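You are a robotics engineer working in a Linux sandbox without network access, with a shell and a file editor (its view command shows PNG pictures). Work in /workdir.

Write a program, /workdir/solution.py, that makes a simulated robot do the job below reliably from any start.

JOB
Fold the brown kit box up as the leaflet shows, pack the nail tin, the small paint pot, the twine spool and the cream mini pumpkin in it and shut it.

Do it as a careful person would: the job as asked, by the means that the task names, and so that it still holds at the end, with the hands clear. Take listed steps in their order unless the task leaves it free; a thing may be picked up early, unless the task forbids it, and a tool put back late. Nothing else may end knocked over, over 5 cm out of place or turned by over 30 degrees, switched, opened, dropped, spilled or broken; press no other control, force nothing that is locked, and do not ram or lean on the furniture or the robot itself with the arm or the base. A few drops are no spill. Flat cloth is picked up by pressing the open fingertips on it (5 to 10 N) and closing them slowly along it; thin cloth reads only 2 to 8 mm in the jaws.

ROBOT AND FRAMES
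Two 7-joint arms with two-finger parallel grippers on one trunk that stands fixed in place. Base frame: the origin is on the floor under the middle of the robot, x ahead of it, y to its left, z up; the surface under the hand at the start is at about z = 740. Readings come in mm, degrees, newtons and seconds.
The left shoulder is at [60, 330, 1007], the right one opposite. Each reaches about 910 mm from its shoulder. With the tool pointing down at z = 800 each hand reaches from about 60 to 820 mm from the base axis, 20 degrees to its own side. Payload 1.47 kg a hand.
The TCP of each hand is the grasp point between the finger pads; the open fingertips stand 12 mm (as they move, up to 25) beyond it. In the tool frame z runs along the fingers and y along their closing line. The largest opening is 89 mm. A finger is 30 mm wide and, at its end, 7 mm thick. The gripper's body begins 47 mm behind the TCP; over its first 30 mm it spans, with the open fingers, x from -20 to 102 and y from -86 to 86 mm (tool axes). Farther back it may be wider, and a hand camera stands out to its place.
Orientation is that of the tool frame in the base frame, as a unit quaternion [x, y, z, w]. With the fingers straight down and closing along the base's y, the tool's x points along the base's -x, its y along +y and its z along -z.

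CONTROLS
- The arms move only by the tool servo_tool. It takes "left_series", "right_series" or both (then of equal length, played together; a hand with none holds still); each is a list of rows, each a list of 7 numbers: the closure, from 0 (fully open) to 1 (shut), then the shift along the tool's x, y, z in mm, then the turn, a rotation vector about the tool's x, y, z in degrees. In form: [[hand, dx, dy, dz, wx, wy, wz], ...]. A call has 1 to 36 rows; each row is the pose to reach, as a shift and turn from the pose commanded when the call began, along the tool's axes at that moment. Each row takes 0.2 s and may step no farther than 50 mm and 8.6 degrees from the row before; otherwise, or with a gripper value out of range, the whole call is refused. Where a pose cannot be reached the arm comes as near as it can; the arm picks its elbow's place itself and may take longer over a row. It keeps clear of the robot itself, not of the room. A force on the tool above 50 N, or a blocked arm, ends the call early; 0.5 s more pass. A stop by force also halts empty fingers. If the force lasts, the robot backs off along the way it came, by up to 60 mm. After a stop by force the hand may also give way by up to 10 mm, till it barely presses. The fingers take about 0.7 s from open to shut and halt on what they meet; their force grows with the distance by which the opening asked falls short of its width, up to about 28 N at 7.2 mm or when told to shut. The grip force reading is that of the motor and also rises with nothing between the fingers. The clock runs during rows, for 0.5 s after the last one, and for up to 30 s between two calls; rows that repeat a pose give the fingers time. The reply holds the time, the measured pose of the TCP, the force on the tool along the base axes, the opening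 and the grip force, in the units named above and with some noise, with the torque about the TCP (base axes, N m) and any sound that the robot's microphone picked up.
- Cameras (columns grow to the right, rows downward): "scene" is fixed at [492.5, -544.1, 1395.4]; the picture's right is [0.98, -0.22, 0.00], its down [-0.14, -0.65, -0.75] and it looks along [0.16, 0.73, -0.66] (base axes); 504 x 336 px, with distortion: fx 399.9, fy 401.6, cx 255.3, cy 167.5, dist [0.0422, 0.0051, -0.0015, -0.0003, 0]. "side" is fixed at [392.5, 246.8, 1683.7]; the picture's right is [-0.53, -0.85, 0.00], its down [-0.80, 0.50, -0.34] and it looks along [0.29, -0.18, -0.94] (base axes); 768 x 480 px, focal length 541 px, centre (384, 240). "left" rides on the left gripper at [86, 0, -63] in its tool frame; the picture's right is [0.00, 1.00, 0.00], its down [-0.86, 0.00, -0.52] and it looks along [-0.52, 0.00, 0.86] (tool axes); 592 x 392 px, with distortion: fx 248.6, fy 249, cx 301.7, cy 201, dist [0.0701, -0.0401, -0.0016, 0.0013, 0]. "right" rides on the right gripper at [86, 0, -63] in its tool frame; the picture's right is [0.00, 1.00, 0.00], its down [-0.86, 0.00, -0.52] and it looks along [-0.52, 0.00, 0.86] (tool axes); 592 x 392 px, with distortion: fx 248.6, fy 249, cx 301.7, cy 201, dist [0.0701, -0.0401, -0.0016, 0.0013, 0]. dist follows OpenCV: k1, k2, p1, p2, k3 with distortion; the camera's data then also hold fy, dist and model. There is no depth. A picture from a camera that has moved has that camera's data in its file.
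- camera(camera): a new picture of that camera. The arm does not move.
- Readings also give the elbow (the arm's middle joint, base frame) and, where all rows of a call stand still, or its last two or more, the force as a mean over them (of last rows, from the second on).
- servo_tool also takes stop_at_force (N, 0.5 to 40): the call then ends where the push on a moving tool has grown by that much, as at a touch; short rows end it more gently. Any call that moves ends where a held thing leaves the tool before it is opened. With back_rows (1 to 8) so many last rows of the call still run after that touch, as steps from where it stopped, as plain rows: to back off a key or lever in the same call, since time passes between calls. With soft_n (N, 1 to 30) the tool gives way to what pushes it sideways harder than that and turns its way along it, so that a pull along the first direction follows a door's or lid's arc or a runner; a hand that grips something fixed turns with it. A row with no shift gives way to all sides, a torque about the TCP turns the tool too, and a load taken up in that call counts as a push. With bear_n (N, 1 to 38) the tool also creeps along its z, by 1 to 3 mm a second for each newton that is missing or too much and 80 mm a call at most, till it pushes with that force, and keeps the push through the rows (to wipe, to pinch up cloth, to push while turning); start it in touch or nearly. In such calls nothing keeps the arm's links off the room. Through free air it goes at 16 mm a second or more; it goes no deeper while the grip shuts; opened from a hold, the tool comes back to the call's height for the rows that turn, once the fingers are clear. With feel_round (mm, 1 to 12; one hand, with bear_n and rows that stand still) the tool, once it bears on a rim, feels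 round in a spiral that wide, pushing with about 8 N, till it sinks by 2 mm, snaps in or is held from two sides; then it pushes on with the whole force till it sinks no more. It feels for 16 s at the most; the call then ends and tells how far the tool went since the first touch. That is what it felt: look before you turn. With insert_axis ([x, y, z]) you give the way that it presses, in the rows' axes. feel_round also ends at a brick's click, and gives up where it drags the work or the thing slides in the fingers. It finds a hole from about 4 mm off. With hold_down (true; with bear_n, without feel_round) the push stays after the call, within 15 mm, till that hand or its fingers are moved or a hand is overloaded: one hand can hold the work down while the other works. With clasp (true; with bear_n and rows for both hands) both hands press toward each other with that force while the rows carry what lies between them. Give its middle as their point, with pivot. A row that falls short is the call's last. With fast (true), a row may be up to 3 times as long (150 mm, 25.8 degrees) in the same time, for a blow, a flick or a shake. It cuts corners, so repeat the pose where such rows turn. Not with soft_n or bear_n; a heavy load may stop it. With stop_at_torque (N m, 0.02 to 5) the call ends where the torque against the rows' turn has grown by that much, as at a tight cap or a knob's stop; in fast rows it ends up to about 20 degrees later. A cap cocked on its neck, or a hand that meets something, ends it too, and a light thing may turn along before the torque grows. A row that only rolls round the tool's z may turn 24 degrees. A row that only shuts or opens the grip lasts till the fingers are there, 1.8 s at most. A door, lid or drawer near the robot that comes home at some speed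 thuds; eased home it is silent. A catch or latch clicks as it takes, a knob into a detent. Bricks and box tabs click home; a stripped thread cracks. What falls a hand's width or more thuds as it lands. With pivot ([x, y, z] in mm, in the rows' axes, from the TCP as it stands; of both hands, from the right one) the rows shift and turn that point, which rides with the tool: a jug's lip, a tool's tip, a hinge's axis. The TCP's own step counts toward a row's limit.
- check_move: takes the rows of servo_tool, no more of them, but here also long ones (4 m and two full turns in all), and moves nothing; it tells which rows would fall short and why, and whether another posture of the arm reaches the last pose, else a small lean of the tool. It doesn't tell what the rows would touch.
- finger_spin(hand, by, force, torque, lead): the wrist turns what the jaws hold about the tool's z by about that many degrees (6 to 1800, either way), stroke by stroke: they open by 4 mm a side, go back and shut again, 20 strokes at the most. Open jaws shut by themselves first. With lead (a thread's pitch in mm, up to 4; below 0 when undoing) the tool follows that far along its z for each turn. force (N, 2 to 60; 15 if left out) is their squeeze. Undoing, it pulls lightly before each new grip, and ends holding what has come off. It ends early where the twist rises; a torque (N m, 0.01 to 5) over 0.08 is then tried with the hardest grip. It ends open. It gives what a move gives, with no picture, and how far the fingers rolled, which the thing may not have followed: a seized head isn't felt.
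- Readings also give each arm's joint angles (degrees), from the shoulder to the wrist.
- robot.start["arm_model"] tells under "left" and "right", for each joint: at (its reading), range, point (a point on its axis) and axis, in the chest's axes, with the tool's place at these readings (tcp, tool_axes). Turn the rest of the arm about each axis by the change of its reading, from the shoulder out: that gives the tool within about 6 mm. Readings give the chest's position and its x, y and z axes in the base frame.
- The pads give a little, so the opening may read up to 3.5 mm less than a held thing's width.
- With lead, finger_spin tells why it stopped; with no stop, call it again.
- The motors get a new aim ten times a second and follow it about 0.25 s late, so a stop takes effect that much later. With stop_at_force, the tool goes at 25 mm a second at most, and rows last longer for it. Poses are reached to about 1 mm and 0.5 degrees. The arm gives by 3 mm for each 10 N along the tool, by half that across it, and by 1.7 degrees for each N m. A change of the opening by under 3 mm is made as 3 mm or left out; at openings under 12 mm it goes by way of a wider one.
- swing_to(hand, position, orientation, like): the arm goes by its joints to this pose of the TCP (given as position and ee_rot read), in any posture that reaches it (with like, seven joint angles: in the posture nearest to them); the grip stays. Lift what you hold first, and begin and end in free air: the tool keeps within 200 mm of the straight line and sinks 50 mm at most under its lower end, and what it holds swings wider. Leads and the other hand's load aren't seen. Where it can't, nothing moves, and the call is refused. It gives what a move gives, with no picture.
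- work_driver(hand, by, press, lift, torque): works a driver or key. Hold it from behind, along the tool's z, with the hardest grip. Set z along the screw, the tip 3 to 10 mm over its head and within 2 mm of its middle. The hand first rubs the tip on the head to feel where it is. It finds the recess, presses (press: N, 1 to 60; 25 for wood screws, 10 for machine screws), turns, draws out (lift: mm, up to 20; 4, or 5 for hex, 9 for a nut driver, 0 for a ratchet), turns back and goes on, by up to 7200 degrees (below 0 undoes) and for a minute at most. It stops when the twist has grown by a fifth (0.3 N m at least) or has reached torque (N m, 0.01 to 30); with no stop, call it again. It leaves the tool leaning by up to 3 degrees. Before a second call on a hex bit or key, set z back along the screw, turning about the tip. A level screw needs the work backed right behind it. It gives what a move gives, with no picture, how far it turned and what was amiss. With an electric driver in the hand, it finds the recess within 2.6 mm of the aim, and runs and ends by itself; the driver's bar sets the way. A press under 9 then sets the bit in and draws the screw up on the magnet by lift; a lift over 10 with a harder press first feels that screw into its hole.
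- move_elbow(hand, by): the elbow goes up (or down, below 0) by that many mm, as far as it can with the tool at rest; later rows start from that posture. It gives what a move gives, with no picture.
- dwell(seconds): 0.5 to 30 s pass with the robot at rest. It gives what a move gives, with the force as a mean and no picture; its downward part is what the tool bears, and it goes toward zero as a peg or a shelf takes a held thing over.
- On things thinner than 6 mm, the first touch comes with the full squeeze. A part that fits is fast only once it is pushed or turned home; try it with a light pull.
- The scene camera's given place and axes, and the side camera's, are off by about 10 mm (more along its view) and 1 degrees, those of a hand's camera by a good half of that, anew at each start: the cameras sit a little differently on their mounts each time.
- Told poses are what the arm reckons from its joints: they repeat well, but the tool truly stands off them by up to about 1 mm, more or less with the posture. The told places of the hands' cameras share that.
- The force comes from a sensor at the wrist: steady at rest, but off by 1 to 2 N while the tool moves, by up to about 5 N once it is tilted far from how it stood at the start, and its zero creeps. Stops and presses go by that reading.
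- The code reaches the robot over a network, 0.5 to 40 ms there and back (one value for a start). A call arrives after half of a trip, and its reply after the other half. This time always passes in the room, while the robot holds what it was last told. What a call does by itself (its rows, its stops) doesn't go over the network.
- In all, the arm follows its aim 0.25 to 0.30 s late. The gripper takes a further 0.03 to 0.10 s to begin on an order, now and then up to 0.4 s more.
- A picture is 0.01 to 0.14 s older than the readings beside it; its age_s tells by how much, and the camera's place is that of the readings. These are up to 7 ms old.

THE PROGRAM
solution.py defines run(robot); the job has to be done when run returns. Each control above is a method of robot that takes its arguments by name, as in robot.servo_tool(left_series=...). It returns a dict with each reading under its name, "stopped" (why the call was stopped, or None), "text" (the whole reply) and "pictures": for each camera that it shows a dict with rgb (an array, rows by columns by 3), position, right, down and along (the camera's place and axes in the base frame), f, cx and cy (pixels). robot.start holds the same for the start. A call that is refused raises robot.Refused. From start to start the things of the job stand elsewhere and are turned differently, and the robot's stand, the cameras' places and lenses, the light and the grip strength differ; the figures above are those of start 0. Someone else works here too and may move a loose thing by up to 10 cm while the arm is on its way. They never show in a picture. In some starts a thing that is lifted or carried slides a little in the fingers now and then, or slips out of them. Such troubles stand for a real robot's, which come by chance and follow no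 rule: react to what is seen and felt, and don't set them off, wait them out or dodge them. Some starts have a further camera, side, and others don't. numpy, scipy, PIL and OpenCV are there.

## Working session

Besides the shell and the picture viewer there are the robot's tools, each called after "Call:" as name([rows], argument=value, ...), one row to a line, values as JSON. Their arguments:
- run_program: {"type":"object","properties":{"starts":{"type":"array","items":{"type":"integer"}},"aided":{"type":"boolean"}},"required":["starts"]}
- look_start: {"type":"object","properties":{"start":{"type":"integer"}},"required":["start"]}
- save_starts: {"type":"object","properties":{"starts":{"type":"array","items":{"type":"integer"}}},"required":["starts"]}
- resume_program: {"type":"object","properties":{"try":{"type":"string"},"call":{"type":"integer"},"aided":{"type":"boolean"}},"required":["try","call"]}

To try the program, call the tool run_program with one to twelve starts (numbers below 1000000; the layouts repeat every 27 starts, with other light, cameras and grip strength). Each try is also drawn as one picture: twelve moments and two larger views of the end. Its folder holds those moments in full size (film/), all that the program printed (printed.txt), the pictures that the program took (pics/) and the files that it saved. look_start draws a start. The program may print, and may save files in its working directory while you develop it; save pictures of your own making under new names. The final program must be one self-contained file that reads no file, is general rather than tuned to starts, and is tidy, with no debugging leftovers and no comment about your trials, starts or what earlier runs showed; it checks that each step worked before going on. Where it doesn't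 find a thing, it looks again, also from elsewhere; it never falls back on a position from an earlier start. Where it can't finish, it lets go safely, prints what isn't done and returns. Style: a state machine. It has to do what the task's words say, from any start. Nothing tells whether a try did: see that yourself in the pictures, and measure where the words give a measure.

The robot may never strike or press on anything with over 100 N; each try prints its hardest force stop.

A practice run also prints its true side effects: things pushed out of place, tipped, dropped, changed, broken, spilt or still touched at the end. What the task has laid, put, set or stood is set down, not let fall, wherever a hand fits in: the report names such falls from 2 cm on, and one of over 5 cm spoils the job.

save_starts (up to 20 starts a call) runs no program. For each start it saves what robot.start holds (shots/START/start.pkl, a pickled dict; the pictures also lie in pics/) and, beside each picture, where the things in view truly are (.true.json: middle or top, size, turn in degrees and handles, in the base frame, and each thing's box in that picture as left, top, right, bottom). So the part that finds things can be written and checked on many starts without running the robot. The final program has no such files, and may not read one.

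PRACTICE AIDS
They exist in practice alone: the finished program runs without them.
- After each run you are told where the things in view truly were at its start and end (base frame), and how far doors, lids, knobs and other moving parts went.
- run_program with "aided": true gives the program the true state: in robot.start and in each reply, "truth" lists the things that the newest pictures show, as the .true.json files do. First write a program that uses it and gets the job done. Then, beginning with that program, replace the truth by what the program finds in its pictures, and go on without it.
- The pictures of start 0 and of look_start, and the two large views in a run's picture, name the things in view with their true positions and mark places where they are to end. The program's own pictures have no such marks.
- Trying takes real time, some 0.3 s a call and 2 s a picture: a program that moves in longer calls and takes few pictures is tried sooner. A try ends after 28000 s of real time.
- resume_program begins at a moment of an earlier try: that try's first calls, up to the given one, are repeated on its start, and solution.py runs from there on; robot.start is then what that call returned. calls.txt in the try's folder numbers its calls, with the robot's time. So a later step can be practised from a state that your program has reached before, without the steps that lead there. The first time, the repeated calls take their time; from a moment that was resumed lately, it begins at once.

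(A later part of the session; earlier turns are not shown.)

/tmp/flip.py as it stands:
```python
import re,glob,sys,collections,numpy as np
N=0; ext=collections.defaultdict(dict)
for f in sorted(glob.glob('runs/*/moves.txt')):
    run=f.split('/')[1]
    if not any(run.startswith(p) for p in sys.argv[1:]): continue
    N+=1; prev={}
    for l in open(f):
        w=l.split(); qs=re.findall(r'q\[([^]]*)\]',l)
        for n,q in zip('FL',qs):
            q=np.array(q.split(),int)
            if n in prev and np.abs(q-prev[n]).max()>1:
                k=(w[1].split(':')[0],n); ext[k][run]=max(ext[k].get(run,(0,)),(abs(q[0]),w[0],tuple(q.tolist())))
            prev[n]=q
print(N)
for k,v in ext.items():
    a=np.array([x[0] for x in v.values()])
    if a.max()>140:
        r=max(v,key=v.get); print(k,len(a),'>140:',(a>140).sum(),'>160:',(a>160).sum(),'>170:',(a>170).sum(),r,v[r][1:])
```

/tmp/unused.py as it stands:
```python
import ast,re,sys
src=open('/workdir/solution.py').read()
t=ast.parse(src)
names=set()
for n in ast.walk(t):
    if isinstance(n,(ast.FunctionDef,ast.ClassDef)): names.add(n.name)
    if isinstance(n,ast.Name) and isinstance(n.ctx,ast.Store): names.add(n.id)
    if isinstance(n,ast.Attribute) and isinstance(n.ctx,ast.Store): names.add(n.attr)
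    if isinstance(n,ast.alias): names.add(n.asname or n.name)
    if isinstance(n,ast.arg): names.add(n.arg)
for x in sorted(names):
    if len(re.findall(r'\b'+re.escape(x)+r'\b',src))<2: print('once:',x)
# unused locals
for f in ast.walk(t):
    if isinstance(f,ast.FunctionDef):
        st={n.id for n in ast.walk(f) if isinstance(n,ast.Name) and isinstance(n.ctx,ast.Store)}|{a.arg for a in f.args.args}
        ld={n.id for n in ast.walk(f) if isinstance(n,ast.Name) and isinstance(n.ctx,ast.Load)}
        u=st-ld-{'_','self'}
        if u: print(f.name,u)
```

Call:
run_program(starts=[109,110,111,112,113,114,115,116,117,118], aided=true)

```text
start 109: the program ran to its end; ended at 603 s after 354 calls; force stops 0; side effects: none; picture: runs/087_start109/film.png
truly, at the start (base frame, mm): brown kit box middle [566.0, 70.0, 741.0], turned -10.0 degrees; nail tin middle [787.0, 191.0, 753.0], turned 19.0 degrees; brown kit box inside top [566.0, 72.0, 743.0], turned -10.0 degrees; small paint pot middle [813.0, 27.0, 757.0], turned -53.0 degrees; twine spool middle [768.0, -116.0, 757.0], turned 27.0 degrees; cream mini pumpkin middle [606.0, -188.0, 758.0], turned 150.0 degrees; brown kit box inner wall middle [537.0, -87.0, 741.0], turned to 0.0 degrees (shut 90.0, open 0.0); brown kit box wall top middle [542.0, -61.0, 741.0], turned to -0.0 degrees (shut 90.0, open 0.0); brown kit box front wall middle [547.0, -34.0, 741.0], turned to -0.0 degrees (shut 90.0, open 0.0); brown kit box left back ear middle [476.0, 193.0, 741.0], turned to 0.0 degrees (shut 90.0, open 0.0); brown kit box left front ear middle [438.0, -16.0, 741.0], turned to -0.0 degrees (shut 90.0, open 0.0); brown kit box left lid wing middle [504.0, 294.0, 741.0], turned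 to 0.0 degrees (shut 90.0, open 0.0); brown kit box right front ear middle [655.0, -55.0, 741.0], turned to -0.0 degrees (shut 90.0, open 0.0); brown kit box left side middle [457.0, 90.0, 741.0], turned to 0.0 degrees (shut 90.0, open 0.0); brown kit box back wall middle [585.0, 174.0, 741.0], turned to -0.0 degrees (shut 90.0, open 0.0); brown kit box lid middle [603.0, 273.0, 741.0], turned to 0.0 degrees (shut 90.0, open 0.0)
truly, at the end (base frame, mm): brown kit box middle [507.0, -61.0, 741.0], turned 1.0 degrees; brown kit box inside top [507.0, -59.0, 743.0], turned 1.0 degrees; brown kit box wall top middle [508.0, -139.0, 790.0], turned to 81.2 degrees (shut 90.0, open 0.0); brown kit box front wall middle [508.0, -142.0, 766.0], turned to 89.5 degrees (shut 90.0, open 0.0); brown kit box lid flap middle [508.0, -132.0, 768.0], turned to 89.7 degrees (shut 90.0, open 0.0); brown kit box inner wall middle [508.0, -135.0, 767.0], turned to 97.9 degrees (shut 90.0, open 0.0); brown kit box lid middle [507.0, -56.0, 789.0], turned to 90.6 degrees (shut 90.0, open 0.0); brown kit box back wall middle [507.0, 21.0, 766.0], turned to 90.1 degrees (shut 90.0, open 0.0); brown kit box right lid wing middle [590.0, -58.0, 770.0], turned to 87.7 degrees (shut 90.0, open 0.0); brown kit box right side middle [594.0, -60.0, 766.0], turned to 89.3 degrees (shut 90.0, open 0.0); brown kit box left lid wing middle [425.0, -59.0, 770.0], turned to 87.8 degrees (shut 90.0, open 0.0); brown kit box left side middle [421.0, -61.0, 766.0], turned to 89.7 degrees (shut 90.0, open 0.0); stake side middle [585.0, 450.0, 769.0], turned -90.0 degrees; wheel rack middle [585.0, 480.0, 748.0], turned -90.0 degrees; large wheel middle [527.0, 510.0, 775.0], turned 180.0 degrees; small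 wheel middle [637.0, 510.0, 769.0], turned 0.0 degrees
truly, parts that move: brown kit box inner wall turns from 90 (shut) to 0 (open) degrees: 0 at the start, 0 to 111 on the way, 97.9 at the end; brown kit box wall top turns from 90 (shut) to 0 (open) degrees: -0 at the start, -0 to 83.9 on the way, 81.2 at the end; brown kit box front wall turns from 90 (shut) to 0 (open) degrees: -0 at the start, -0 to 90.3 on the way, 89.5 at the end; brown kit box left back ear turns from 90 (shut) to 0 (open) degrees: 0 at the start, 0 to 171.4 on the way, 97.2 at the end; brown kit box left front ear turns from 90 (shut) to 0 (open) degrees: -0 at the start, -0.2 to 146.2 on the way, 89.6 at the end; brown kit box left lid wing turns from 90 (shut) to 0 (open) degrees: 0 at the start, -0.1 to 125.9 on the way, 87.8 at the end; brown kit box right front ear turns from 90 (shut) to 0 (open) degrees: -0 at the start, -2.4 to 145.6 on the way, 89.6 at the end; brown kit box left side turns from 90 (shut) to 0 (open) degrees: 0 at the start, 0 to 133.7 on the way, 89.7 at the end

start 110: the program ran to its end; ended at 623 s after 372 calls; force stops 0; side effects: none; picture: runs/087_start110/film.png
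truly, at the start (base frame, mm): brown kit box middle [596.0, 140.0, 741.0], turned 169.0 degrees; nail tin middle [722.0, 450.0, 753.0], turned 172.0 degrees; brown kit box inside top [595.0, 138.0, 743.0], turned 169.0 degrees; small paint pot middle [796.0, 221.0, 757.0], turned 13.0 degrees; twine spool middle [817.0, 28.0, 757.0], turned 148.0 degrees; cream mini pumpkin middle [782.0, -93.0, 758.0], turned 87.0 degrees; brown kit box right lid wing middle [457.0, -46.0, 741.0], turned to 0.0 degrees (shut 90.0, open 0.0); brown kit box lid flap middle [538.0, -157.0, 741.0], turned to 0.0 degrees (shut 90.0, open 0.0); brown kit box lid middle [556.0, -63.0, 741.0], turned to 0.0 degrees (shut 90.0, open 0.0); brown kit box right back ear middle [467.0, 58.0, 741.0], turned to 0.0 degrees (shut 90.0, open 0.0); brown kit box right front ear middle [508.0, 266.0, 741.0], turned to -0.0 degrees (shut 90.0, open 0.0); brown kit box back wall middle [575.0, 36.0, 741.0], turned to -0.0 degrees (shut 90.0, open 0.0); brown kit box left lid wing middle [654.0, -85.0, 741.0], turned to 0.0 degrees (shut 90.0, open 0.0); brown kit box right side middle [487.0, 161.0, 741.0], turned to 0.0 degrees (shut 90.0, open 0.0); brown kit box inner wall middle [626.0, 297.0, 741.0], turned to 0.0 degrees (shut 90.0, open 0.0); brown kit box wall top middle [621.0, 271.0, 741.0], turned to -0.0 degrees (shut 90.0, open 0.0)
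truly, at the end (base frame, mm): brown kit box inside top [506.0, 63.0, 743.0], turned 179.0 degrees; brown kit box wall top middle [508.0, 143.0, 790.0], turned to 79.7 degrees (shut 90.0, open 0.0); brown kit box front wall middle [508.0, 146.0, 766.0], turned to 89.5 degrees (shut 90.0, open 0.0); brown kit box inner wall middle [508.0, 139.0, 767.0], turned to 99.3 degrees (shut 90.0, open 0.0); brown kit box lid flap middle [508.0, 136.0, 768.0], turned to 90.4 degrees (shut 90.0, open 0.0); brown kit box lid middle [506.0, 60.0, 789.0], turned to 90.0 degrees (shut 90.0, open 0.0); brown kit box back wall middle [505.0, -17.0, 766.0], turned to 90.7 degrees (shut 90.0, open 0.0); brown kit box left lid wing middle [589.0, 62.0, 770.0], turned to 87.7 degrees (shut 90.0, open 0.0); brown kit box left side middle [593.0, 63.0, 766.0], turned to 89.3 degrees (shut 90.0, open 0.0); brown kit box right lid wing middle [424.0, 65.0, 770.0], turned to 87.8 degrees (shut 90.0, open 0.0); brown kit box right side middle [420.0, 66.0, 766.0], turned to 90.0 degrees (shut 90.0, open 0.0); napkin holder middle [580.0, -455.0, 774.0], turned -90.0 degrees; kit box leaflet middle [971.0, 142.0, 873.0], turned -91.0 degrees
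truly, parts that move: brown kit box right lid wing turns from 90 (shut) to 0 (open) degrees: 0 at the start, -0.1 to 126.4 on the way, 87.8 at the end; brown kit box lid flap turns from 90 (shut) to 0 (open) degrees: 0 at the start, 0 to 139.8 on the way, 90.4 at the end; brown kit box lid turns from 90 (shut) to 0 (open) degrees: 0 at the start, -2.1 to 90 on the way, 90 at the end; brown kit box right back ear turns from 90 (shut) to 0 (open) degrees: 0 at the start, -4.1 to 170.8 on the way, 97.7 at the end; brown kit box right front ear turns from 90 (shut) to 0 (open) degrees: -0 at the start, -4.1 to 146.6 on the way, 89.6 at the end; brown kit box back wall turns from 90 (shut) to 0 (open) degrees: -0 at the start, -0.4 to 90.8 on the way, 90.7 at the end; brown kit box left lid wing turns from 90 (shut) to 0 (open) degrees: 0 at the start, 0 to 126.8 on the way, 87.7 at the end; brown kit box right side turns from 90 (shut) to 0 (open) degrees: 0 at the start, 0 to 136.5 on the way, 90 at the end

start 111: the program ran to its end; ended at 612 s after 353 calls; force stops 0; side effects: none; picture: runs/087_start111/film.png
truly, at the start (base frame, mm): brown kit box middle [609.0, -6.0, 741.0], turned -5.0 degrees; nail tin middle [789.0, 147.0, 753.0], turned -27.0 degrees; brown kit box inside top [609.0, -4.0, 743.0], turned -5.0 degrees; small paint pot middle [821.0, 68.0, 757.0], turned 71.0 degrees; twine spool middle [809.0, -97.0, 757.0], turned -164.0 degrees; cream mini pumpkin middle [758.0, -210.0, 758.0], turned 36.0 degrees; brown kit box inner wall middle [593.0, -165.0, 741.0], turned to 0.0 degrees (shut 90.0, open 0.0); brown kit box wall top middle [596.0, -138.0, 741.0], turned to -0.0 degrees (shut 90.0, open 0.0); brown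 kit box front wall middle [598.0, -111.0, 741.0], turned to -0.0 degrees (shut 90.0, open 0.0); brown kit box left front ear middle [488.0, -102.0, 741.0], turned to -0.0 degrees (shut 90.0, open 0.0); brown kit box right front ear middle [708.0, -123.0, 741.0], turned to -0.0 degrees (shut 90.0, open 0.0); brown kit box left back ear middle [509.0, 110.0, 741.0], turned to 0.0 degrees (shut 90.0, open 0.0); brown kit box left lid wing middle [529.0, 212.0, 741.0], turned to 0.0 degrees (shut 90.0, open 0.0); brown kit box left side middle [498.0, 5.0, 741.0], turned to 0.0 degrees (shut 90.0, open 0.0); brown kit box right side middle [719.0, -16.0, 741.0], turned to 0.0 degrees (shut 90.0, open 0.0); brown kit box back wall middle [619.0, 100.0, 741.0], turned to -0.0 degrees (shut 90.0, open 0.0)
truly, at the end (base frame, mm): brown kit box middle [507.0, -71.0, 741.0], turned 0.0 degrees; brown kit box inside top [507.0, -69.0, 743.0], turned 0.0 degrees; brown kit box wall top middle [508.0, -149.0, 790.0], turned to 79.1 degrees (shut 90.0, open 0.0); brown kit box front wall middle [508.0, -152.0, 766.0], turned to 89.5 degrees (shut 90.0, open 0.0); brown kit box inner wall middle [508.0, -145.0, 767.0], turned to 99.9 degrees (shut 90.0, open 0.0); brown kit box lid flap middle [508.0, -141.0, 768.0], turned to 87.9 degrees (shut 90.0, open 0.0); brown kit box lid middle [507.0, -64.0, 788.0], turned to 92.1 degrees (shut 90.0, open 0.0); brown kit box back wall middle [507.0, 12.0, 766.0], turned to 88.7 degrees (shut 90.0, open 0.0); brown kit box right lid wing middle [590.0, -67.0, 770.0], turned to 87.7 degrees (shut 90.0, open 0.0); brown kit box right side middle [594.0, -70.0, 766.0], turned to 89.3 degrees (shut 90.0, open 0.0); brown kit box left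 lid wing middle [425.0, -68.0, 770.0], turned to 87.8 degrees (shut 90.0, open 0.0); brown kit box left side middle [421.0, -71.0, 766.0], turned to 89.6 degrees (shut 90.0, open 0.0); stake side middle [585.0, 450.0, 769.0], turned -90.0 degrees; wheel rack middle [585.0, 480.0, 748.0], turned -90.0 degrees; large wheel middle [527.0, 510.0, 775.0], turned 180.0 degrees; small wheel middle [637.0, 510.0, 769.0], turned 0.0 degrees
truly, parts that move: brown kit box inner wall turns from 90 (shut) to 0 (open) degrees: 0 at the start, 0 to 112.8 on the way, 99.9 at the end; brown kit box wall top turns from 90 (shut) to 0 (open) degrees: -0 at the start, -0 to 81.7 on the way, 79.1 at the end; brown kit box front wall turns from 90 (shut) to 0 (open) degrees: -0 at the start, -0 to 90.4 on the way, 89.5 at the end; brown kit box left front ear turns from 90 (shut) to 0 (open) degrees: -0 at the start, -0 to 146.3 on the way, 89.6 at the end; brown kit box right front ear turns from 90 (shut) to 0 (open) degrees: -0 at the start, -1.6 to 145.5 on the way, 89.6 at the end; brown kit box left back ear turns from 90 (shut) to 0 (open) degrees: 0 at the start, -0.4 to 170.4 on the way, 96.4 at the end; brown kit box left lid wing turns from 90 (shut) to 0 (open) degrees: 0 at the start, 0 to 127 on the way, 87.8 at the end; brown kit box left side turns from 90 (shut) to 0 (open) degrees: 0 at the start, 0 to 132 on the way, 89.6 at the end

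start 112: the program ran to its end; ended at 583 s after 350 calls; force stops 0; side effects: none; picture: runs/087_start112/film.png
truly, at the start (base frame, mm): brown kit box middle [588.0, 112.0, 741.0], turned 175.0 degrees; nail tin middle [755.0, 387.0, 753.0], turned -47.0 degrees; brown kit box inside top [588.0, 110.0, 743.0], turned 175.0 degrees; small paint pot middle [804.0, 223.0, 757.0], turned -28.0 degrees; twine spool middle [806.0, 101.0, 757.0], turned -81.0 degrees; cream mini pumpkin middle [781.0, -18.0, 758.0], turned 113.0 degrees; brown kit box right lid wing middle [471.0, -89.0, 741.0], turned to 0.0 degrees (shut 90.0, open 0.0); brown kit box right back ear middle [469.0, 16.0, 741.0], turned to 0.0 degrees (shut 90.0, open 0.0); brown kit box lid middle [571.0, -94.0, 741.0], turned to 0.0 degrees (shut 90.0, open 0.0); brown kit box back wall middle [579.0, 7.0, 741.0], turned to -0.0 degrees (shut 90.0, open 0.0); brown kit box lid flap middle [564.0, -189.0, 741.0], turned to 0.0 degrees (shut 90.0, open 0.0); brown kit box right front ear middle [486.0, 228.0, 741.0], turned to -0.0 degrees (shut 90.0, open 0.0); brown kit box right side middle [478.0, 121.0, 741.0], turned to 0.0 degrees (shut 90.0, open 0.0); brown kit box left lid wing middle [671.0, -105.0, 741.0], turned to 0.0 degrees (shut 90.0, open 0.0); brown kit box inner wall middle [601.0, 272.0, 741.0], turned to 0.0 degrees (shut 90.0, open 0.0); brown kit box wall top middle [599.0, 245.0, 741.0], turned to -0.0 degrees (shut 90.0, open 0.0)
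truly, at the end (base frame, mm): brown kit box inside top [510.0, 66.0, 743.0], turned 179.0 degrees; brown kit box wall top middle [512.0, 146.0, 790.0], turned to 80.2 degrees (shut 90.0, open 0.0); brown kit box front wall middle [512.0, 149.0, 766.0], turned to 89.5 degrees (shut 90.0, open 0.0); brown kit box inner wall middle [512.0, 142.0, 767.0], turned to 98.8 degrees (shut 90.0, open 0.0); brown kit box lid flap middle [511.0, 139.0, 767.0], turned to 90.1 degrees (shut 90.0, open 0.0); brown kit box lid middle [510.0, 63.0, 788.0], turned to 90.3 degrees (shut 90.0, open 0.0); brown kit box back wall middle [508.0, -14.0, 766.0], turned to 90.7 degrees (shut 90.0, open 0.0); brown kit box left lid wing middle [592.0, 64.0, 770.0], turned to 87.7 degrees (shut 90.0, open 0.0); brown kit box left side middle [596.0, 65.0, 766.0], turned to 89.4 degrees (shut 90.0, open 0.0); brown kit box right lid wing middle [427.0, 68.0, 770.0], turned to 87.8 degrees (shut 90.0, open 0.0); brown kit box right side middle [423.0, 70.0, 766.0], turned to 89.6 degrees (shut 90.0, open 0.0); napkin holder middle [580.0, -455.0, 774.0], turned -90.0 degrees; kit box leaflet middle [965.0, 97.0, 873.0], turned -91.0 degrees
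truly, parts that move: brown kit box right lid wing turns from 90 (shut) to 0 (open) degrees: 0 at the start, 0 to 126.4 on the way, 87.8 at the end; brown kit box right back ear turns from 90 (shut) to 0 (open) degrees: 0 at the start, -2.6 to 169.1 on the way, 96.1 at the end; brown kit box lid turns from 90 (shut) to 0 (open) degrees: 0 at the start, -1.6 to 90.3 on the way, 90.3 at the end; brown kit box back wall turns from 90 (shut) to 0 (open) degrees: -0 at the start, -0.6 to 90.7 on the way, 90.7 at the end; brown kit box lid flap turns from 90 (shut) to 0 (open) degrees: 0 at the start, 0 to 139.7 on the way, 90.1 at the end; brown kit box right front ear turns from 90 (shut) to 0 (open) degrees: -0 at the start, -2.6 to 145.9 on the way, 89.6 at the end; brown kit box right side turns from 90 (shut) to 0 (open) degrees: 0 at the start, 0 to 135.7 on the way, 89.6 at the end; brown kit box left lid wing turns from 90 (shut) to 0 (open) degrees: 0 at the start, 0 to 126.5 on the way, 87.7 at the end

start 113: the program ran to its end; ended at 597 s after 361 calls; force stops 0; side effects: none; picture: runs/087_start113/film.png
truly, at the start (base frame, mm): brown kit box middle [613.0, 75.0, 741.0], turned 162.0 degrees; nail tin middle [801.0, 246.0, 753.0], turned 151.0 degrees; brown kit box inside top [613.0, 73.0, 743.0], turned 162.0 degrees; small paint pot middle [773.0, -63.0, 757.0], turned 14.0 degrees; twine spool middle [743.0, -185.0, 757.0], turned 129.0 degrees; cream mini pumpkin middle [855.0, -82.0, 758.0], turned -141.0 degrees; brown kit box lid flap middle [518.0, -212.0, 741.0], turned to 0.0 degrees (shut 90.0, open 0.0); brown kit box right front ear middle [542.0, 211.0, 741.0], turned to -0.0 degrees (shut 90.0, open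 0.0); brown kit box left lid wing middle [643.0, -156.0, 741.0], turned to 0.0 degrees (shut 90.0, open 0.0); brown kit box lid middle [548.0, -121.0, 741.0], turned to 0.0 degrees (shut 90.0, open 0.0); brown kit box right side middle [508.0, 109.0, 741.0], turned to 0.0 degrees (shut 90.0, open 0.0); brown kit box wall top middle [655.0, 201.0, 741.0], turned to -0.0 degrees (shut 90.0, open 0.0); brown kit box front wall middle [646.0, 175.0, 741.0], turned to -0.0 degrees (shut 90.0, open 0.0); brown kit box inner wall middle [663.0, 227.0, 741.0], turned to 0.0 degrees (shut 90.0, open 0.0); brown kit box right lid wing middle [452.0, -93.0, 741.0], turned to 0.0 degrees (shut 90.0, open 0.0); brown kit box left back ear middle [685.0, -60.0, 741.0], turned to 0.0 degrees (shut 90.0, open 0.0)
truly, at the end (base frame, mm): brown kit box inside top [508.0, 65.0, 743.0], turned 179.0 degrees; brown kit box wall top middle [509.0, 145.0, 790.0], turned to 80.0 degrees (shut 90.0, open 0.0); brown kit box lid flap middle [509.0, 138.0, 769.0], turned to 90.7 degrees (shut 90.0, open 0.0); brown kit box front wall middle [509.0, 149.0, 766.0], turned to 89.5 degrees (shut 90.0, open 0.0); brown kit box inner wall middle [509.0, 142.0, 767.0], turned to 99.0 degrees (shut 90.0, open 0.0); brown kit box lid middle [508.0, 63.0, 789.0], turned to 89.7 degrees (shut 90.0, open 0.0); brown kit box back wall middle [507.0, -14.0, 766.0], turned to 90.7 degrees (shut 90.0, open 0.0); brown kit box left lid wing middle [590.0, 65.0, 770.0], turned to 87.7 degrees (shut 90.0, open 0.0); brown kit box left side middle [595.0, 66.0, 766.0], turned to 89.2 degrees (shut 90.0, open 0.0); brown kit box right lid wing middle [425.0, 66.0, 770.0], turned to 87.8 degrees (shut 90.0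, open 0.0); brown kit box right side middle [421.0, 68.0, 766.0], turned to 89.8 degrees (shut 90.0, open 0.0); stake side middle [635.0, 500.0, 769.0], turned -90.0 degrees; wheel rack middle [635.0, 530.0, 748.0], turned -90.0 degrees; large wheel middle [577.0, 560.0, 775.0], turned 180.0 degrees; small wheel middle [687.0, 560.0, 769.0], turned 0.0 degrees
truly, parts that move: brown kit box lid flap turns from 90 (shut) to 0 (open) degrees: 0 at the start, 0 to 139.6 on the way, 90.7 at the end; brown kit box right front ear turns from 90 (shut) to 0 (open) degrees: -0 at the start, -1 to 146.7 on the way, 89.6 at the end; brown kit box left lid wing turns from 90 (shut) to 0 (open) degrees: 0 at the start, 0 to 126.5 on the way, 87.7 at the end; brown kit box lid turns from 90 (shut) to 0 (open) degrees: 0 at the start, -2 to 89.7 on the way, 89.7 at the end; brown kit box right side turns from 90 (shut) to 0 (open) degrees: 0 at the start, 0 to 134.7 on the way, 89.8 at the end; brown kit box wall top turns from 90 (shut) to 0 (open) degrees: -0 at the start, -0 to 82.2 on the way, 80 at the end; brown kit box front wall turns from 90 (shut) to 0 (open) degrees: -0 at the start, -0 to 90.4 on the way, 89.5 at the end; brown kit box inner wall turns from 90 (shut) to 0 (open) degrees: 0 at the start, 0 to 111.6 on the way, 99 at the end

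start 114: the program ran to its end; ended at 635 s after 376 calls; force stops 0; side effects: none; picture: runs/087_start114/film.png
truly, at the start (base frame, mm): brown kit box middle [575.0, 188.0, 741.0], turned 164.0 degrees; nail tin middle [814.0, 194.0, 753.0], turned -35.0 degrees; brown kit box inside top [575.0, 187.0, 743.0], turned 164.0 degrees; small paint pot middle [691.0, -50.0, 757.0], turned 160.0 degrees; twine spool middle [781.0, 76.0, 757.0], turned -11.0 degrees; cream mini pumpkin middle [810.0, -169.0, 758.0], turned 17.0 degrees; brown kit box lid flap middle [493.0, -102.0, 741.0], turned to 0.0 degrees (shut 90.0, open 0.0); brown kit box lid middle [519.0, -10.0, 741.0], turned to 0.0 degrees (shut 90.0, open 0.0); brown kit box right lid wing middle [421.0, 15.0, 741.0], turned to 0.0 degrees (shut 90.0, open 0.0); brown kit box right side middle [469.0, 219.0, 741.0], turned to 0.0 degrees (shut 90.0, open 0.0); brown kit box right front ear middle [498.0, 322.0, 741.0], turned to -0.0 degrees (shut 90.0, open 0.0); brown kit box left lid wing middle [615.0, -40.0, 741.0], turned to 0.0 degrees (shut 90.0, open 0.0); brown kit box right back ear middle [440.0, 117.0, 741.0], turned to 0.0 degrees (shut 90.0, open 0.0); brown kit box back wall middle [546.0, 87.0, 741.0], turned to -0.0 degrees (shut 90.0, open 0.0); brown kit box front wall middle [604.0, 290.0, 741.0], turned to -0.0 degrees (shut 90.0, open 0.0); brown kit box wall top middle [612.0, 317.0, 741.0], turned to -0.0 degrees (shut 90.0, open 0.0)
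truly, at the end (base frame, mm): brown kit box inside top [507.0, 66.0, 743.0], turned 179.0 degrees; brown kit box wall top middle [509.0, 146.0, 790.0], turned to 79.2 degrees (shut 90.0, open 0.0); brown kit box front wall middle [509.0, 149.0, 766.0], turned to 89.5 degrees (shut 90.0, open 0.0); brown kit box inner wall middle [508.0, 142.0, 767.0], turned to 99.8 degrees (shut 90.0, open 0.0); brown kit box lid flap middle [508.0, 139.0, 767.0], turned to 90.0 degrees (shut 90.0, open 0.0); brown kit box lid middle [507.0, 63.0, 788.0], turned to 90.4 degrees (shut 90.0, open 0.0); brown kit box back wall middle [506.0, -14.0, 766.0], turned to 90.6 degrees (shut 90.0, open 0.0); brown kit box left lid wing middle [590.0, 65.0, 770.0], turned to 87.7 degrees (shut 90.0, open 0.0); brown kit box left side middle [594.0, 66.0, 766.0], turned to 89.3 degrees (shut 90.0, open 0.0); brown kit box right lid wing middle [425.0, 67.0, 770.0], turned to 87.8 degrees (shut 90.0, open 0.0); brown kit box right side middle [421.0, 69.0, 766.0], turned to 89.9 degrees (shut 90.0, open 0.0); stake side middle [585.0, 550.0, 769.0], turned -90.0 degrees; wheel rack middle [585.0, 580.0, 748.0], turned -90.0 degrees; large wheel middle [527.0, 610.0, 775.0], turned 180.0 degrees
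truly, parts that move: brown kit box lid flap turns from 90 (shut) to 0 (open) degrees: 0 at the start, 0 to 139.8 on the way, 90 at the end; brown kit box lid turns from 90 (shut) to 0 (open) degrees: 0 at the start, -2.2 to 90.4 on the way, 90.4 at the end; brown kit box right lid wing turns from 90 (shut) to 0 (open) degrees: 0 at the start, 0 to 126.5 on the way, 87.8 at the end; brown kit box right side turns from 90 (shut) to 0 (open) degrees: 0 at the start, 0 to 134.4 on the way, 89.9 at the end; brown kit box right front ear turns from 90 (shut) to 0 (open) degrees: -0 at the start, -0.4 to 146.5 on the way, 89.6 at the end; brown kit box left lid wing turns from 90 (shut) to 0 (open) degrees: 0 at the start, 0 to 126.3 on the way, 87.7 at the end; brown kit box right back ear turns from 90 (shut) to 0 (open) degrees: 0 at the start, -0.4 to 171.8 on the way, 94.7 at the end; brown kit box back wall turns from 90 (shut) to 0 (open) degrees: -0 at the start, -0.7 to 90.7 on the way, 90.6 at the end

start 115: the program ran to its end; ended at 694 s after 408 calls; force stops 0; side effects: none; picture: runs/087_start115/film.png
truly, at the start (base frame, mm): brown kit box middle [534.0, -58.0, 741.0], turned 177.0 degrees; nail tin middle [828.0, 58.0, 753.0], turned 180.0 degrees; brown kit box inside top [534.0, -60.0, 743.0], turned 177.0 degrees; small paint pot middle [743.0, 19.0, 757.0], turned 83.0 degrees; twine spool middle [794.0, -303.0, 757.0], turned 88.0 degrees; cream mini pumpkin middle [790.0, -132.0, 758.0], turned 21.0 degrees; brown kit box inner wall middle [542.0, 102.0, 741.0], turned to 0.0 degrees (shut 90.0, open 0.0); brown kit box wall top middle [541.0, 75.0, 741.0], turned to -0.0 degrees (shut 90.0, open 0.0); brown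 kit box right front ear middle [429.0, 55.0, 741.0], turned to -0.0 degrees (shut 90.0, open 0.0); brown kit box front wall middle [539.0, 47.0, 741.0], turned to -0.0 degrees (shut 90.0, open 0.0); brown kit box left front ear middle [650.0, 43.0, 741.0], turned to -0.0 degrees (shut 90.0, open 0.0); brown kit box right lid wing middle [422.0, -262.0, 741.0], turned to 0.0 degrees (shut 90.0, open 0.0); brown kit box right back ear middle [418.0, -157.0, 741.0], turned to 0.0 degrees (shut 90.0, open 0.0); brown kit box right side middle [423.0, -52.0, 741.0], turned to 0.0 degrees (shut 90.0, open 0.0); brown kit box lid middle [523.0, -264.0, 741.0], turned to 0.0 degrees (shut 90.0, open 0.0); brown kit box back wall middle [528.0, -164.0, 741.0], turned to -0.0 degrees (shut 90.0, open 0.0)
truly, at the end (base frame, mm): brown kit box middle [509.0, 72.0, 741.0], turned 179.0 degrees; brown kit box inside top [509.0, 70.0, 743.0], turned 179.0 degrees; brown kit box wall top middle [511.0, 150.0, 790.0], turned to 79.9 degrees (shut 90.0, open 0.0); brown kit box front wall middle [511.0, 153.0, 766.0], turned to 89.5 degrees (shut 90.0, open 0.0); brown kit box inner wall middle [511.0, 146.0, 767.0], turned to 99.1 degrees (shut 90.0, open 0.0); brown kit box lid flap middle [511.0, 143.0, 767.0], turned to 88.8 degrees (shut 90.0, open 0.0); brown kit box lid middle [509.0, 66.0, 788.0], turned to 91.4 degrees (shut 90.0, open 0.0); brown kit box back wall middle [507.0, -10.0, 766.0], turned to 89.7 degrees (shut 90.0, open 0.0); brown kit box left lid wing middle [592.0, 67.0, 770.0], turned to 87.7 degrees (shut 90.0, open 0.0); brown kit box left side middle [596.0, 70.0, 766.0], turned to 89.3 degrees (shut 90.0, open 0.0); brown kit box right lid wing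 middle [426.0, 71.0, 770.0], turned to 87.7 degrees (shut 90.0, open 0.0); brown kit box right side middle [422.0, 74.0, 766.0], turned to 89.5 degrees (shut 90.0, open 0.0); stake side middle [585.0, 450.0, 769.0], turned -90.0 degrees; wheel rack middle [585.0, 480.0, 748.0], turned -90.0 degrees; large wheel middle [527.0, 510.0, 775.0], turned 180.0 degrees; small wheel middle [637.0, 510.0, 769.0], turned 0.0 degrees
truly, parts that move: brown kit box inner wall turns from 90 (shut) to 0 (open) degrees: 0 at the start, 0 to 117.2 on the way, 99.1 at the end; brown kit box wall top turns from 90 (shut) to 0 (open) degrees: -0 at the start, -0 to 82.4 on the way, 79.9 at the end; brown kit box right front ear turns from 90 (shut) to 0 (open) degrees: -0 at the start, -5.6 to 145.8 on the way, 89.6 at the end; brown kit box front wall turns from 90 (shut) to 0 (open) degrees: -0 at the start, -0 to 90.5 on the way, 89.5 at the end; brown kit box left front ear turns from 90 (shut) to 0 (open) degrees: -0 at the start, -1.5 to 146.4 on the way, 89.6 at the end; brown kit box right lid wing turns from 90 (shut) to 0 (open) degrees: 0 at the start, 0 to 126.2 on the way, 87.7 at the end; brown kit box right back ear turns from 90 (shut) to 0 (open) degrees: 0 at the start, -5.6 to 166.6 on the way, 90.2 at the end; brown kit box right side turns from 90 (shut) to 0 (open) degrees: 0 at the start, 0 to 137.2 on the way, 89.5 at the end

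start 116: the program ran to its end; ended at 598 s after 364 calls; force stops 0; side effects: none; picture: runs/087_start116/film.png
truly, at the start (base frame, mm): brown kit box middle [548.0, 202.0, 741.0], turned 2.0 degrees; nail tin middle [794.0, 368.0, 753.0], turned 85.0 degrees; brown kit box inside top [548.0, 204.0, 743.0], turned 2.0 degrees; small paint pot middle [758.0, 76.0, 757.0], turned -85.0 degrees; twine spool middle [691.0, -97.0, 757.0], turned 120.0 degrees; cream mini pumpkin middle [739.0, 244.0, 758.0], turned 45.0 degrees; brown kit box back wall middle [544.0, 308.0, 741.0], turned to -0.0 degrees (shut 90.0, open 0.0); brown kit box left back ear middle [434.0, 304.0, 741.0], turned to 0.0 degrees (shut 90.0, open 0.0); brown kit box inner wall middle [554.0, 42.0, 741.0], turned to 0.0 degrees (shut 90.0, open 0.0); brown kit box lid middle [540.0, 409.0, 741.0], turned to 0.0 degrees (shut 90.0, open 0.0); brown kit box left lid wing middle [440.0, 408.0, 741.0], turned to 0.0 degrees (shut 90.0, open 0.0); brown kit box left front ear middle [441.0, 91.0, 741.0], turned to -0.0 degrees (shut 90.0, open 0.0); brown kit box wall top middle [553.0, 69.0, 741.0], turned to -0.0 degrees (shut 90.0, open 0.0); brown kit box left side middle [437.0, 198.0, 741.0], turned to 0.0 degrees (shut 90.0, open 0.0); brown kit box front wall middle [552.0, 97.0, 741.0], turned to -0.0 degrees (shut 90.0, open 0.0); brown kit box right back ear middle [654.0, 312.0, 741.0], turned to 0.0 degrees (shut 90.0, open 0.0)
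truly, at the end (base frame, mm): brown kit box inside top [510.0, -70.0, 743.0], turned 1.0 degrees; brown kit box wall top middle [511.0, -150.0, 790.0], turned to 80.4 degrees (shut 90.0, open 0.0); brown kit box front wall middle [511.0, -153.0, 766.0], turned to 89.5 degrees (shut 90.0, open 0.0); brown kit box inner wall middle [511.0, -146.0, 767.0], turned to 98.6 degrees (shut 90.0, open 0.0); brown kit box lid flap middle [511.0, -143.0, 766.0], turned to 89.4 degrees (shut 90.0, open 0.0); brown kit box lid middle [510.0, -67.0, 787.0], turned to 91.0 degrees (shut 90.0, open 0.0); brown kit box back wall middle [509.0, 10.0, 766.0], turned to 90.6 degrees (shut 90.0, open 0.0); brown kit box right lid wing middle [593.0, -68.0, 769.0], turned to 87.7 degrees (shut 90.0, open 0.0); brown kit box right side middle [597.0, -70.0, 766.0], turned to 89.4 degrees (shut 90.0, open 0.0); brown kit box left lid wing middle [428.0, -71.0, 769.0], turned to 87.8 degrees (shut 90.0, open 0.0); brown kit box left side middle [424.0, -73.0, 766.0], turned to 89.7 degrees (shut 90.0, open 0.0); napkin holder middle [580.0, -505.0, 774.0], turned -90.0 degrees; kit box leaflet middle [975.0, 102.0, 873.0], turned -89.0 degrees
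truly, parts that move: brown kit box back wall turns from 90 (shut) to 0 (open) degrees: -0 at the start, -0.9 to 90.7 on the way, 90.6 at the end; brown kit box left back ear turns from 90 (shut) to 0 (open) degrees: 0 at the start, 0 to 172 on the way, 94.3 at the end; brown kit box inner wall turns from 90 (shut) to 0 (open) degrees: 0 at the start, 0 to 111.1 on the way, 98.6 at the end; brown kit box lid turns from 90 (shut) to 0 (open) degrees: 0 at the start, -2.4 to 91 on the way, 91 at the end; brown kit box left lid wing turns from 90 (shut) to 0 (open) degrees: 0 at the start, 0 to 126.5 on the way, 87.8 at the end; brown kit box left front ear turns from 90 (shut) to 0 (open) degrees: -0 at the start, -0.2 to 146.5 on the way, 89.6 at the end; brown kit box wall top turns from 90 (shut) to 0 (open) degrees: -0 at the start, -0 to 82.9 on the way, 80.4 at the end; brown kit box left side turns from 90 (shut) to 0 (open) degrees: 0 at the start, 0 to 132.2 on the way, 89.7 at the end

start 117: the program ran to its end; ended at 611 s after 370 calls; force stops 0; side effects: none; picture: runs/087_start117/film.png
truly, at the start (base frame, mm): brown kit box middle [580.0, 142.0, 741.0], turned -170.0 degrees; nail tin middle [751.0, 357.0, 753.0], turned 110.0 degrees; brown kit box inside top [580.0, 140.0, 743.0], turned -170.0 degrees; small paint pot middle [819.0, -66.0, 757.0], turned -114.0 degrees; twine spool middle [807.0, 36.0, 757.0], turned 106.0 degrees; cream mini pumpkin middle [791.0, 194.0, 758.0], turned -35.0 degrees; brown kit box right lid wing middle [519.0, -82.0, 741.0], turned to 0.0 degrees (shut 90.0, open 0.0); brown kit box right back ear middle [490.0, 19.0, 741.0], turned to 0.0 degrees (shut 90.0, open 0.0); brown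 kit box right front ear middle [451.0, 228.0, 741.0], turned to -0.0 degrees (shut 90.0, open 0.0); brown kit box lid middle [617.0, -61.0, 741.0], turned to 0.0 degrees (shut 90.0, open 0.0); brown kit box right side middle [471.0, 122.0, 741.0], turned to 0.0 degrees (shut 90.0, open 0.0); brown kit box lid flap middle [634.0, -155.0, 741.0], turned to 0.0 degrees (shut 90.0, open 0.0); brown kit box back wall middle [599.0, 38.0, 741.0], turned to -0.0 degrees (shut 90.0, open 0.0); brown kit box wall top middle [555.0, 273.0, 741.0], turned to -0.0 degrees (shut 90.0, open 0.0); brown kit box front wall middle [560.0, 246.0, 741.0], turned to -0.0 degrees (shut 90.0, open 0.0); brown kit box inner wall middle [551.0, 300.0, 741.0], turned to 0.0 degrees (shut 90.0, open 0.0)
truly, at the end (base frame, mm): brown kit box inside top [510.0, 68.0, 743.0], turned -180.0 degrees; brown kit box wall top middle [510.0, 148.0, 790.0], turned to 79.9 degrees (shut 90.0, open 0.0); brown kit box front wall middle [510.0, 151.0, 766.0], turned to 89.5 degrees (shut 90.0, open 0.0); brown kit box inner wall middle [510.0, 144.0, 767.0], turned to 99.1 degrees (shut 90.0, open 0.0); brown kit box lid flap middle [510.0, 141.0, 767.0], turned to 90.1 degrees (shut 90.0, open 0.0); brown kit box lid middle [510.0, 65.0, 788.0], turned to 90.3 degrees (shut 90.0, open 0.0); brown kit box back wall middle [510.0, -12.0, 766.0], turned to 90.7 degrees (shut 90.0, open 0.0); brown kit box left lid wing middle [593.0, 68.0, 770.0], turned to 87.7 degrees (shut 90.0, open 0.0); brown kit box left side middle [597.0, 70.0, 766.0], turned to 89.4 degrees (shut 90.0, open 0.0); brown kit box right lid wing middle [427.0, 68.0, 770.0], turned to 87.8 degrees (shut 90.0, open 0.0); brown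 kit box right side middle [423.0, 69.0, 766.0], turned to 89.8 degrees (shut 90.0, open 0.0); napkin holder middle [580.0, -455.0, 774.0], turned -90.0 degrees; kit box leaflet middle [974.0, 150.0, 873.0], turned -90.0 degrees
truly, parts that move: brown kit box right lid wing turns from 90 (shut) to 0 (open) degrees: 0 at the start, -0.8 to 126.3 on the way, 87.8 at the end; brown kit box right back ear turns from 90 (shut) to 0 (open) degrees: 0 at the start, -0.1 to 170 on the way, 96.7 at the end; brown kit box right front ear turns from 90 (shut) to 0 (open) degrees: -0 at the start, -0.4 to 146 on the way, 89.6 at the end; brown kit box lid turns from 90 (shut) to 0 (open) degrees: 0 at the start, -1.5 to 90.3 on the way, 90.3 at the end; brown kit box right side turns from 90 (shut) to 0 (open) degrees: 0 at the start, 0 to 134.1 on the way, 89.8 at the end; brown kit box lid flap turns from 90 (shut) to 0 (open) degrees: 0 at the start, 0 to 139.7 on the way, 90.1 at the end; brown kit box back wall turns from 90 (shut) to 0 (open) degrees: -0 at the start, -0.8 to 90.7 on the way, 90.7 at the end; brown kit box wall top turns from 90 (shut) to 0 (open) degrees: -0 at the start, -0 to 82 on the way, 79.9 at the end

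start 118: the program ran to its end; ended at 683 s after 410 calls; force stops 0; side effects: none; picture: runs/087_start118/film.png
truly, at the start (base frame, mm): brown kit box middle [592.0, 137.0, 741.0], turned -178.0 degrees; nail tin middle [716.0, 389.0, 753.0], turned -177.0 degrees; brown kit box inside top [592.0, 135.0, 743.0], turned -178.0 degrees; small paint pot middle [806.0, 219.0, 757.0], turned -99.0 degrees; twine spool middle [792.0, -3.0, 757.0], turned -166.0 degrees; cream mini pumpkin middle [830.0, -107.0, 758.0], turned 157.0 degrees; napkin holder middle [580.0, -455.0, 774.0], turned -90.0 degrees; brown kit box right front ear middle [478.0, 241.0, 741.0], turned to -0.0 degrees (shut 90.0, open 0.0); brown kit box inner wall middle [587.0, 297.0, 741.0], turned to 0.0 degrees (shut 90.0, open 0.0); brown kit box wall top middle [588.0, 270.0, 741.0], turned to -0.0 degrees (shut 90.0, open 0.0); brown kit box front wall middle [588.0, 243.0, 741.0], turned to -0.0 degrees (shut 90.0, open 0.0); brown kit box right side middle [481.0, 134.0, 741.0], turned to 0.0 degrees (shut 90.0, open 0.0); brown kit box left front ear middle [699.0, 248.0, 741.0], turned to -0.0 degrees (shut 90.0, open 0.0); brown kit box right back ear middle [484.0, 29.0, 741.0], turned to 0.0 degrees (shut 90.0, open 0.0)
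truly, at the end (base frame, mm): brown kit box inside top [508.0, 68.0, 743.0], turned 180.0 degrees; brown kit box wall top middle [508.0, 148.0, 790.0], turned to 79.2 degrees (shut 90.0, open 0.0); brown kit box front wall middle [509.0, 151.0, 766.0], turned to 89.5 degrees (shut 90.0, open 0.0); brown kit box lid flap middle [508.0, 141.0, 768.0], turned to 89.7 degrees (shut 90.0, open 0.0); brown kit box inner wall middle [508.0, 144.0, 767.0], turned to 99.8 degrees (shut 90.0, open 0.0); brown kit box lid middle [508.0, 64.0, 789.0], turned to 90.5 degrees (shut 90.0, open 0.0); brown kit box back wall middle [507.0, -12.0, 766.0], turned to 90.1 degrees (shut 90.0, open 0.0); brown kit box left lid wing middle [591.0, 67.0, 770.0], turned to 87.7 degrees (shut 90.0, open 0.0); brown kit box left side middle [595.0, 69.0, 766.0], turned to 89.2 degrees (shut 90.0, open 0.0); brown kit box right lid wing middle [425.0, 68.0, 770.0], turned to 87.8 degrees (shut 90.0, open 0.0); brown kit box right side middle [421.0, 70.0, 766.0], turned to 89.6 degrees (shut 90.0, open 0.0); napkin holder middle [580.0, -455.0, 774.0], turned -90.0 degrees; kit box leaflet middle [974.0, 150.0, 873.0], turned -90.0 degrees
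truly, parts that move: brown kit box right front ear turns from 90 (shut) to 0 (open) degrees: -0 at the start, -0.2 to 146.7 on the way, 89.6 at the end; brown kit box inner wall turns from 90 (shut) to 0 (open) degrees: 0 at the start, 0 to 116.4 on the way, 99.8 at the end; brown kit box wall top turns from 90 (shut) to 0 (open) degrees: -0 at the start, -0 to 81.7 on the way, 79.2 at the end; brown kit box front wall turns from 90 (shut) to 0 (open) degrees: -0 at the start, -0 to 90.5 on the way, 89.5 at the end; brown kit box right side turns from 90 (shut) to 0 (open) degrees: 0 at the start, 0 to 134.1 on the way, 89.6 at the end; brown kit box left front ear turns from 90 (shut) to 0 (open) degrees: -0 at the start, -1.9 to 145.5 on the way, 89.6 at the end; brown kit box right back ear turns from 90 (shut) to 0 (open) degrees: 0 at the start, -0.1 to 165.9 on the way, 93.4 at the end; brown kit box left side turns from 90 (shut) to 0 (open) degrees: 0 at the start, 0 to 135.9 on the way, 89.2 at the end
```

```bash
cd /workdir && for d in runs/087_*; do echo "== $d $(tail -1 $d/log.txt | cut -c1-60)"; grep "Trouble\|short by\|refused\|thud\|LEFT" $d/log.txt | cut -c1-170; done; python3 /tmp/flip.py 087; grep -h "confirm" runs/087_*/log.txt | sed 's/.*confirm //' | awk '{k=$1" "$2; v=$5; if(!(k in m)||v<m[k])m[k]=v} END{for(k in m)printf "%s:%s  ",k,m[k]; print ""}'
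```

```text
== runs/087_start109 The box is folded, packed and shut.
== runs/087_start110 The box is folded, packed and shut.
Trouble in pick: the small paint pot is no longer where it was
== runs/087_start111 The box is folded, packed and shut.
== runs/087_start112 The box is folded, packed and shut.
== runs/087_start113 The box is folded, packed and shut.
== runs/087_start114 The box is folded, packed and shut.
!! refused swing_to it found no way there; nothing moved
Trouble in pick: the nail tin is no longer where it was
== runs/087_start115 The box is folded, packed and shut.
Trouble in inner_wall: forced
== runs/087_start116 The box is folded, packed and shut.
== runs/087_start117 The box is folded, packed and shut.
Trouble in far_side: the fingers missed the far side
== runs/087_start118 The box is folded, packed and shut.
Trouble in inner_wall: forced
10
('rise', 'F') 10 >140: 1 >160: 0 >170: 0 087_start117 ('249', (158, -40, -127, 92, -20, 83, 36))
('rise', 'L') 10 >140: 10 >160: 3 >170: 2 087_start118 ('172', (176, 7, -125, 140, -40, -2, 137))
('look', 'L') 10 >140: 9 >160: 0 >170: 0 087_start116 ('69', (150, 6, -130, 130, 29, 50, 8))
('far_side', 'L') 10 >140: 9 >160: 6 >170: 0 087_start115 ('50', (163, 26, -129, 145, 25, 54, 106))
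('hold_front', 'F') 10 >140: 1 >160: 0 >170: 0 087_start117 ('194', (152, -38, -127, 114, -22, 64, 39))
('slide_box', 'F') 10 >140: 1 >160: 1 >170: 0 087_start117 ('215', (161, -48, -132, 96, -25, 73, 37))
('withdraw', 'L') 3 >140: 1 >160: 0 >170: 0 087_start117 ('51', (145, 24, -80, 149, -8, 16, 166))
feF 83:14  flap 80:9  wN 72:25  beN 83:8  back 91:294  lid 90:32  feN 83:18  wF 72:15  beF 83:17  flap 89:40  lid 68:112  
```

```bash
cd /workdir; cat dev/final.sh; dev/final.sh; wc -l solution.py; python3 /tmp/unused.py; grep -n "dev\b\|DBG\|Dev" solution.py
```

```text
#!/bin/bash
cd /workdir; cat dev/a_base.py dev/b_eyes.py dev/b_things.py dev/c_job.py | grep -v '#dev$' > ${1:-solution.py}; python3 -m py_compile ${1:-solution.py}
1712 solution.py
once: run
```

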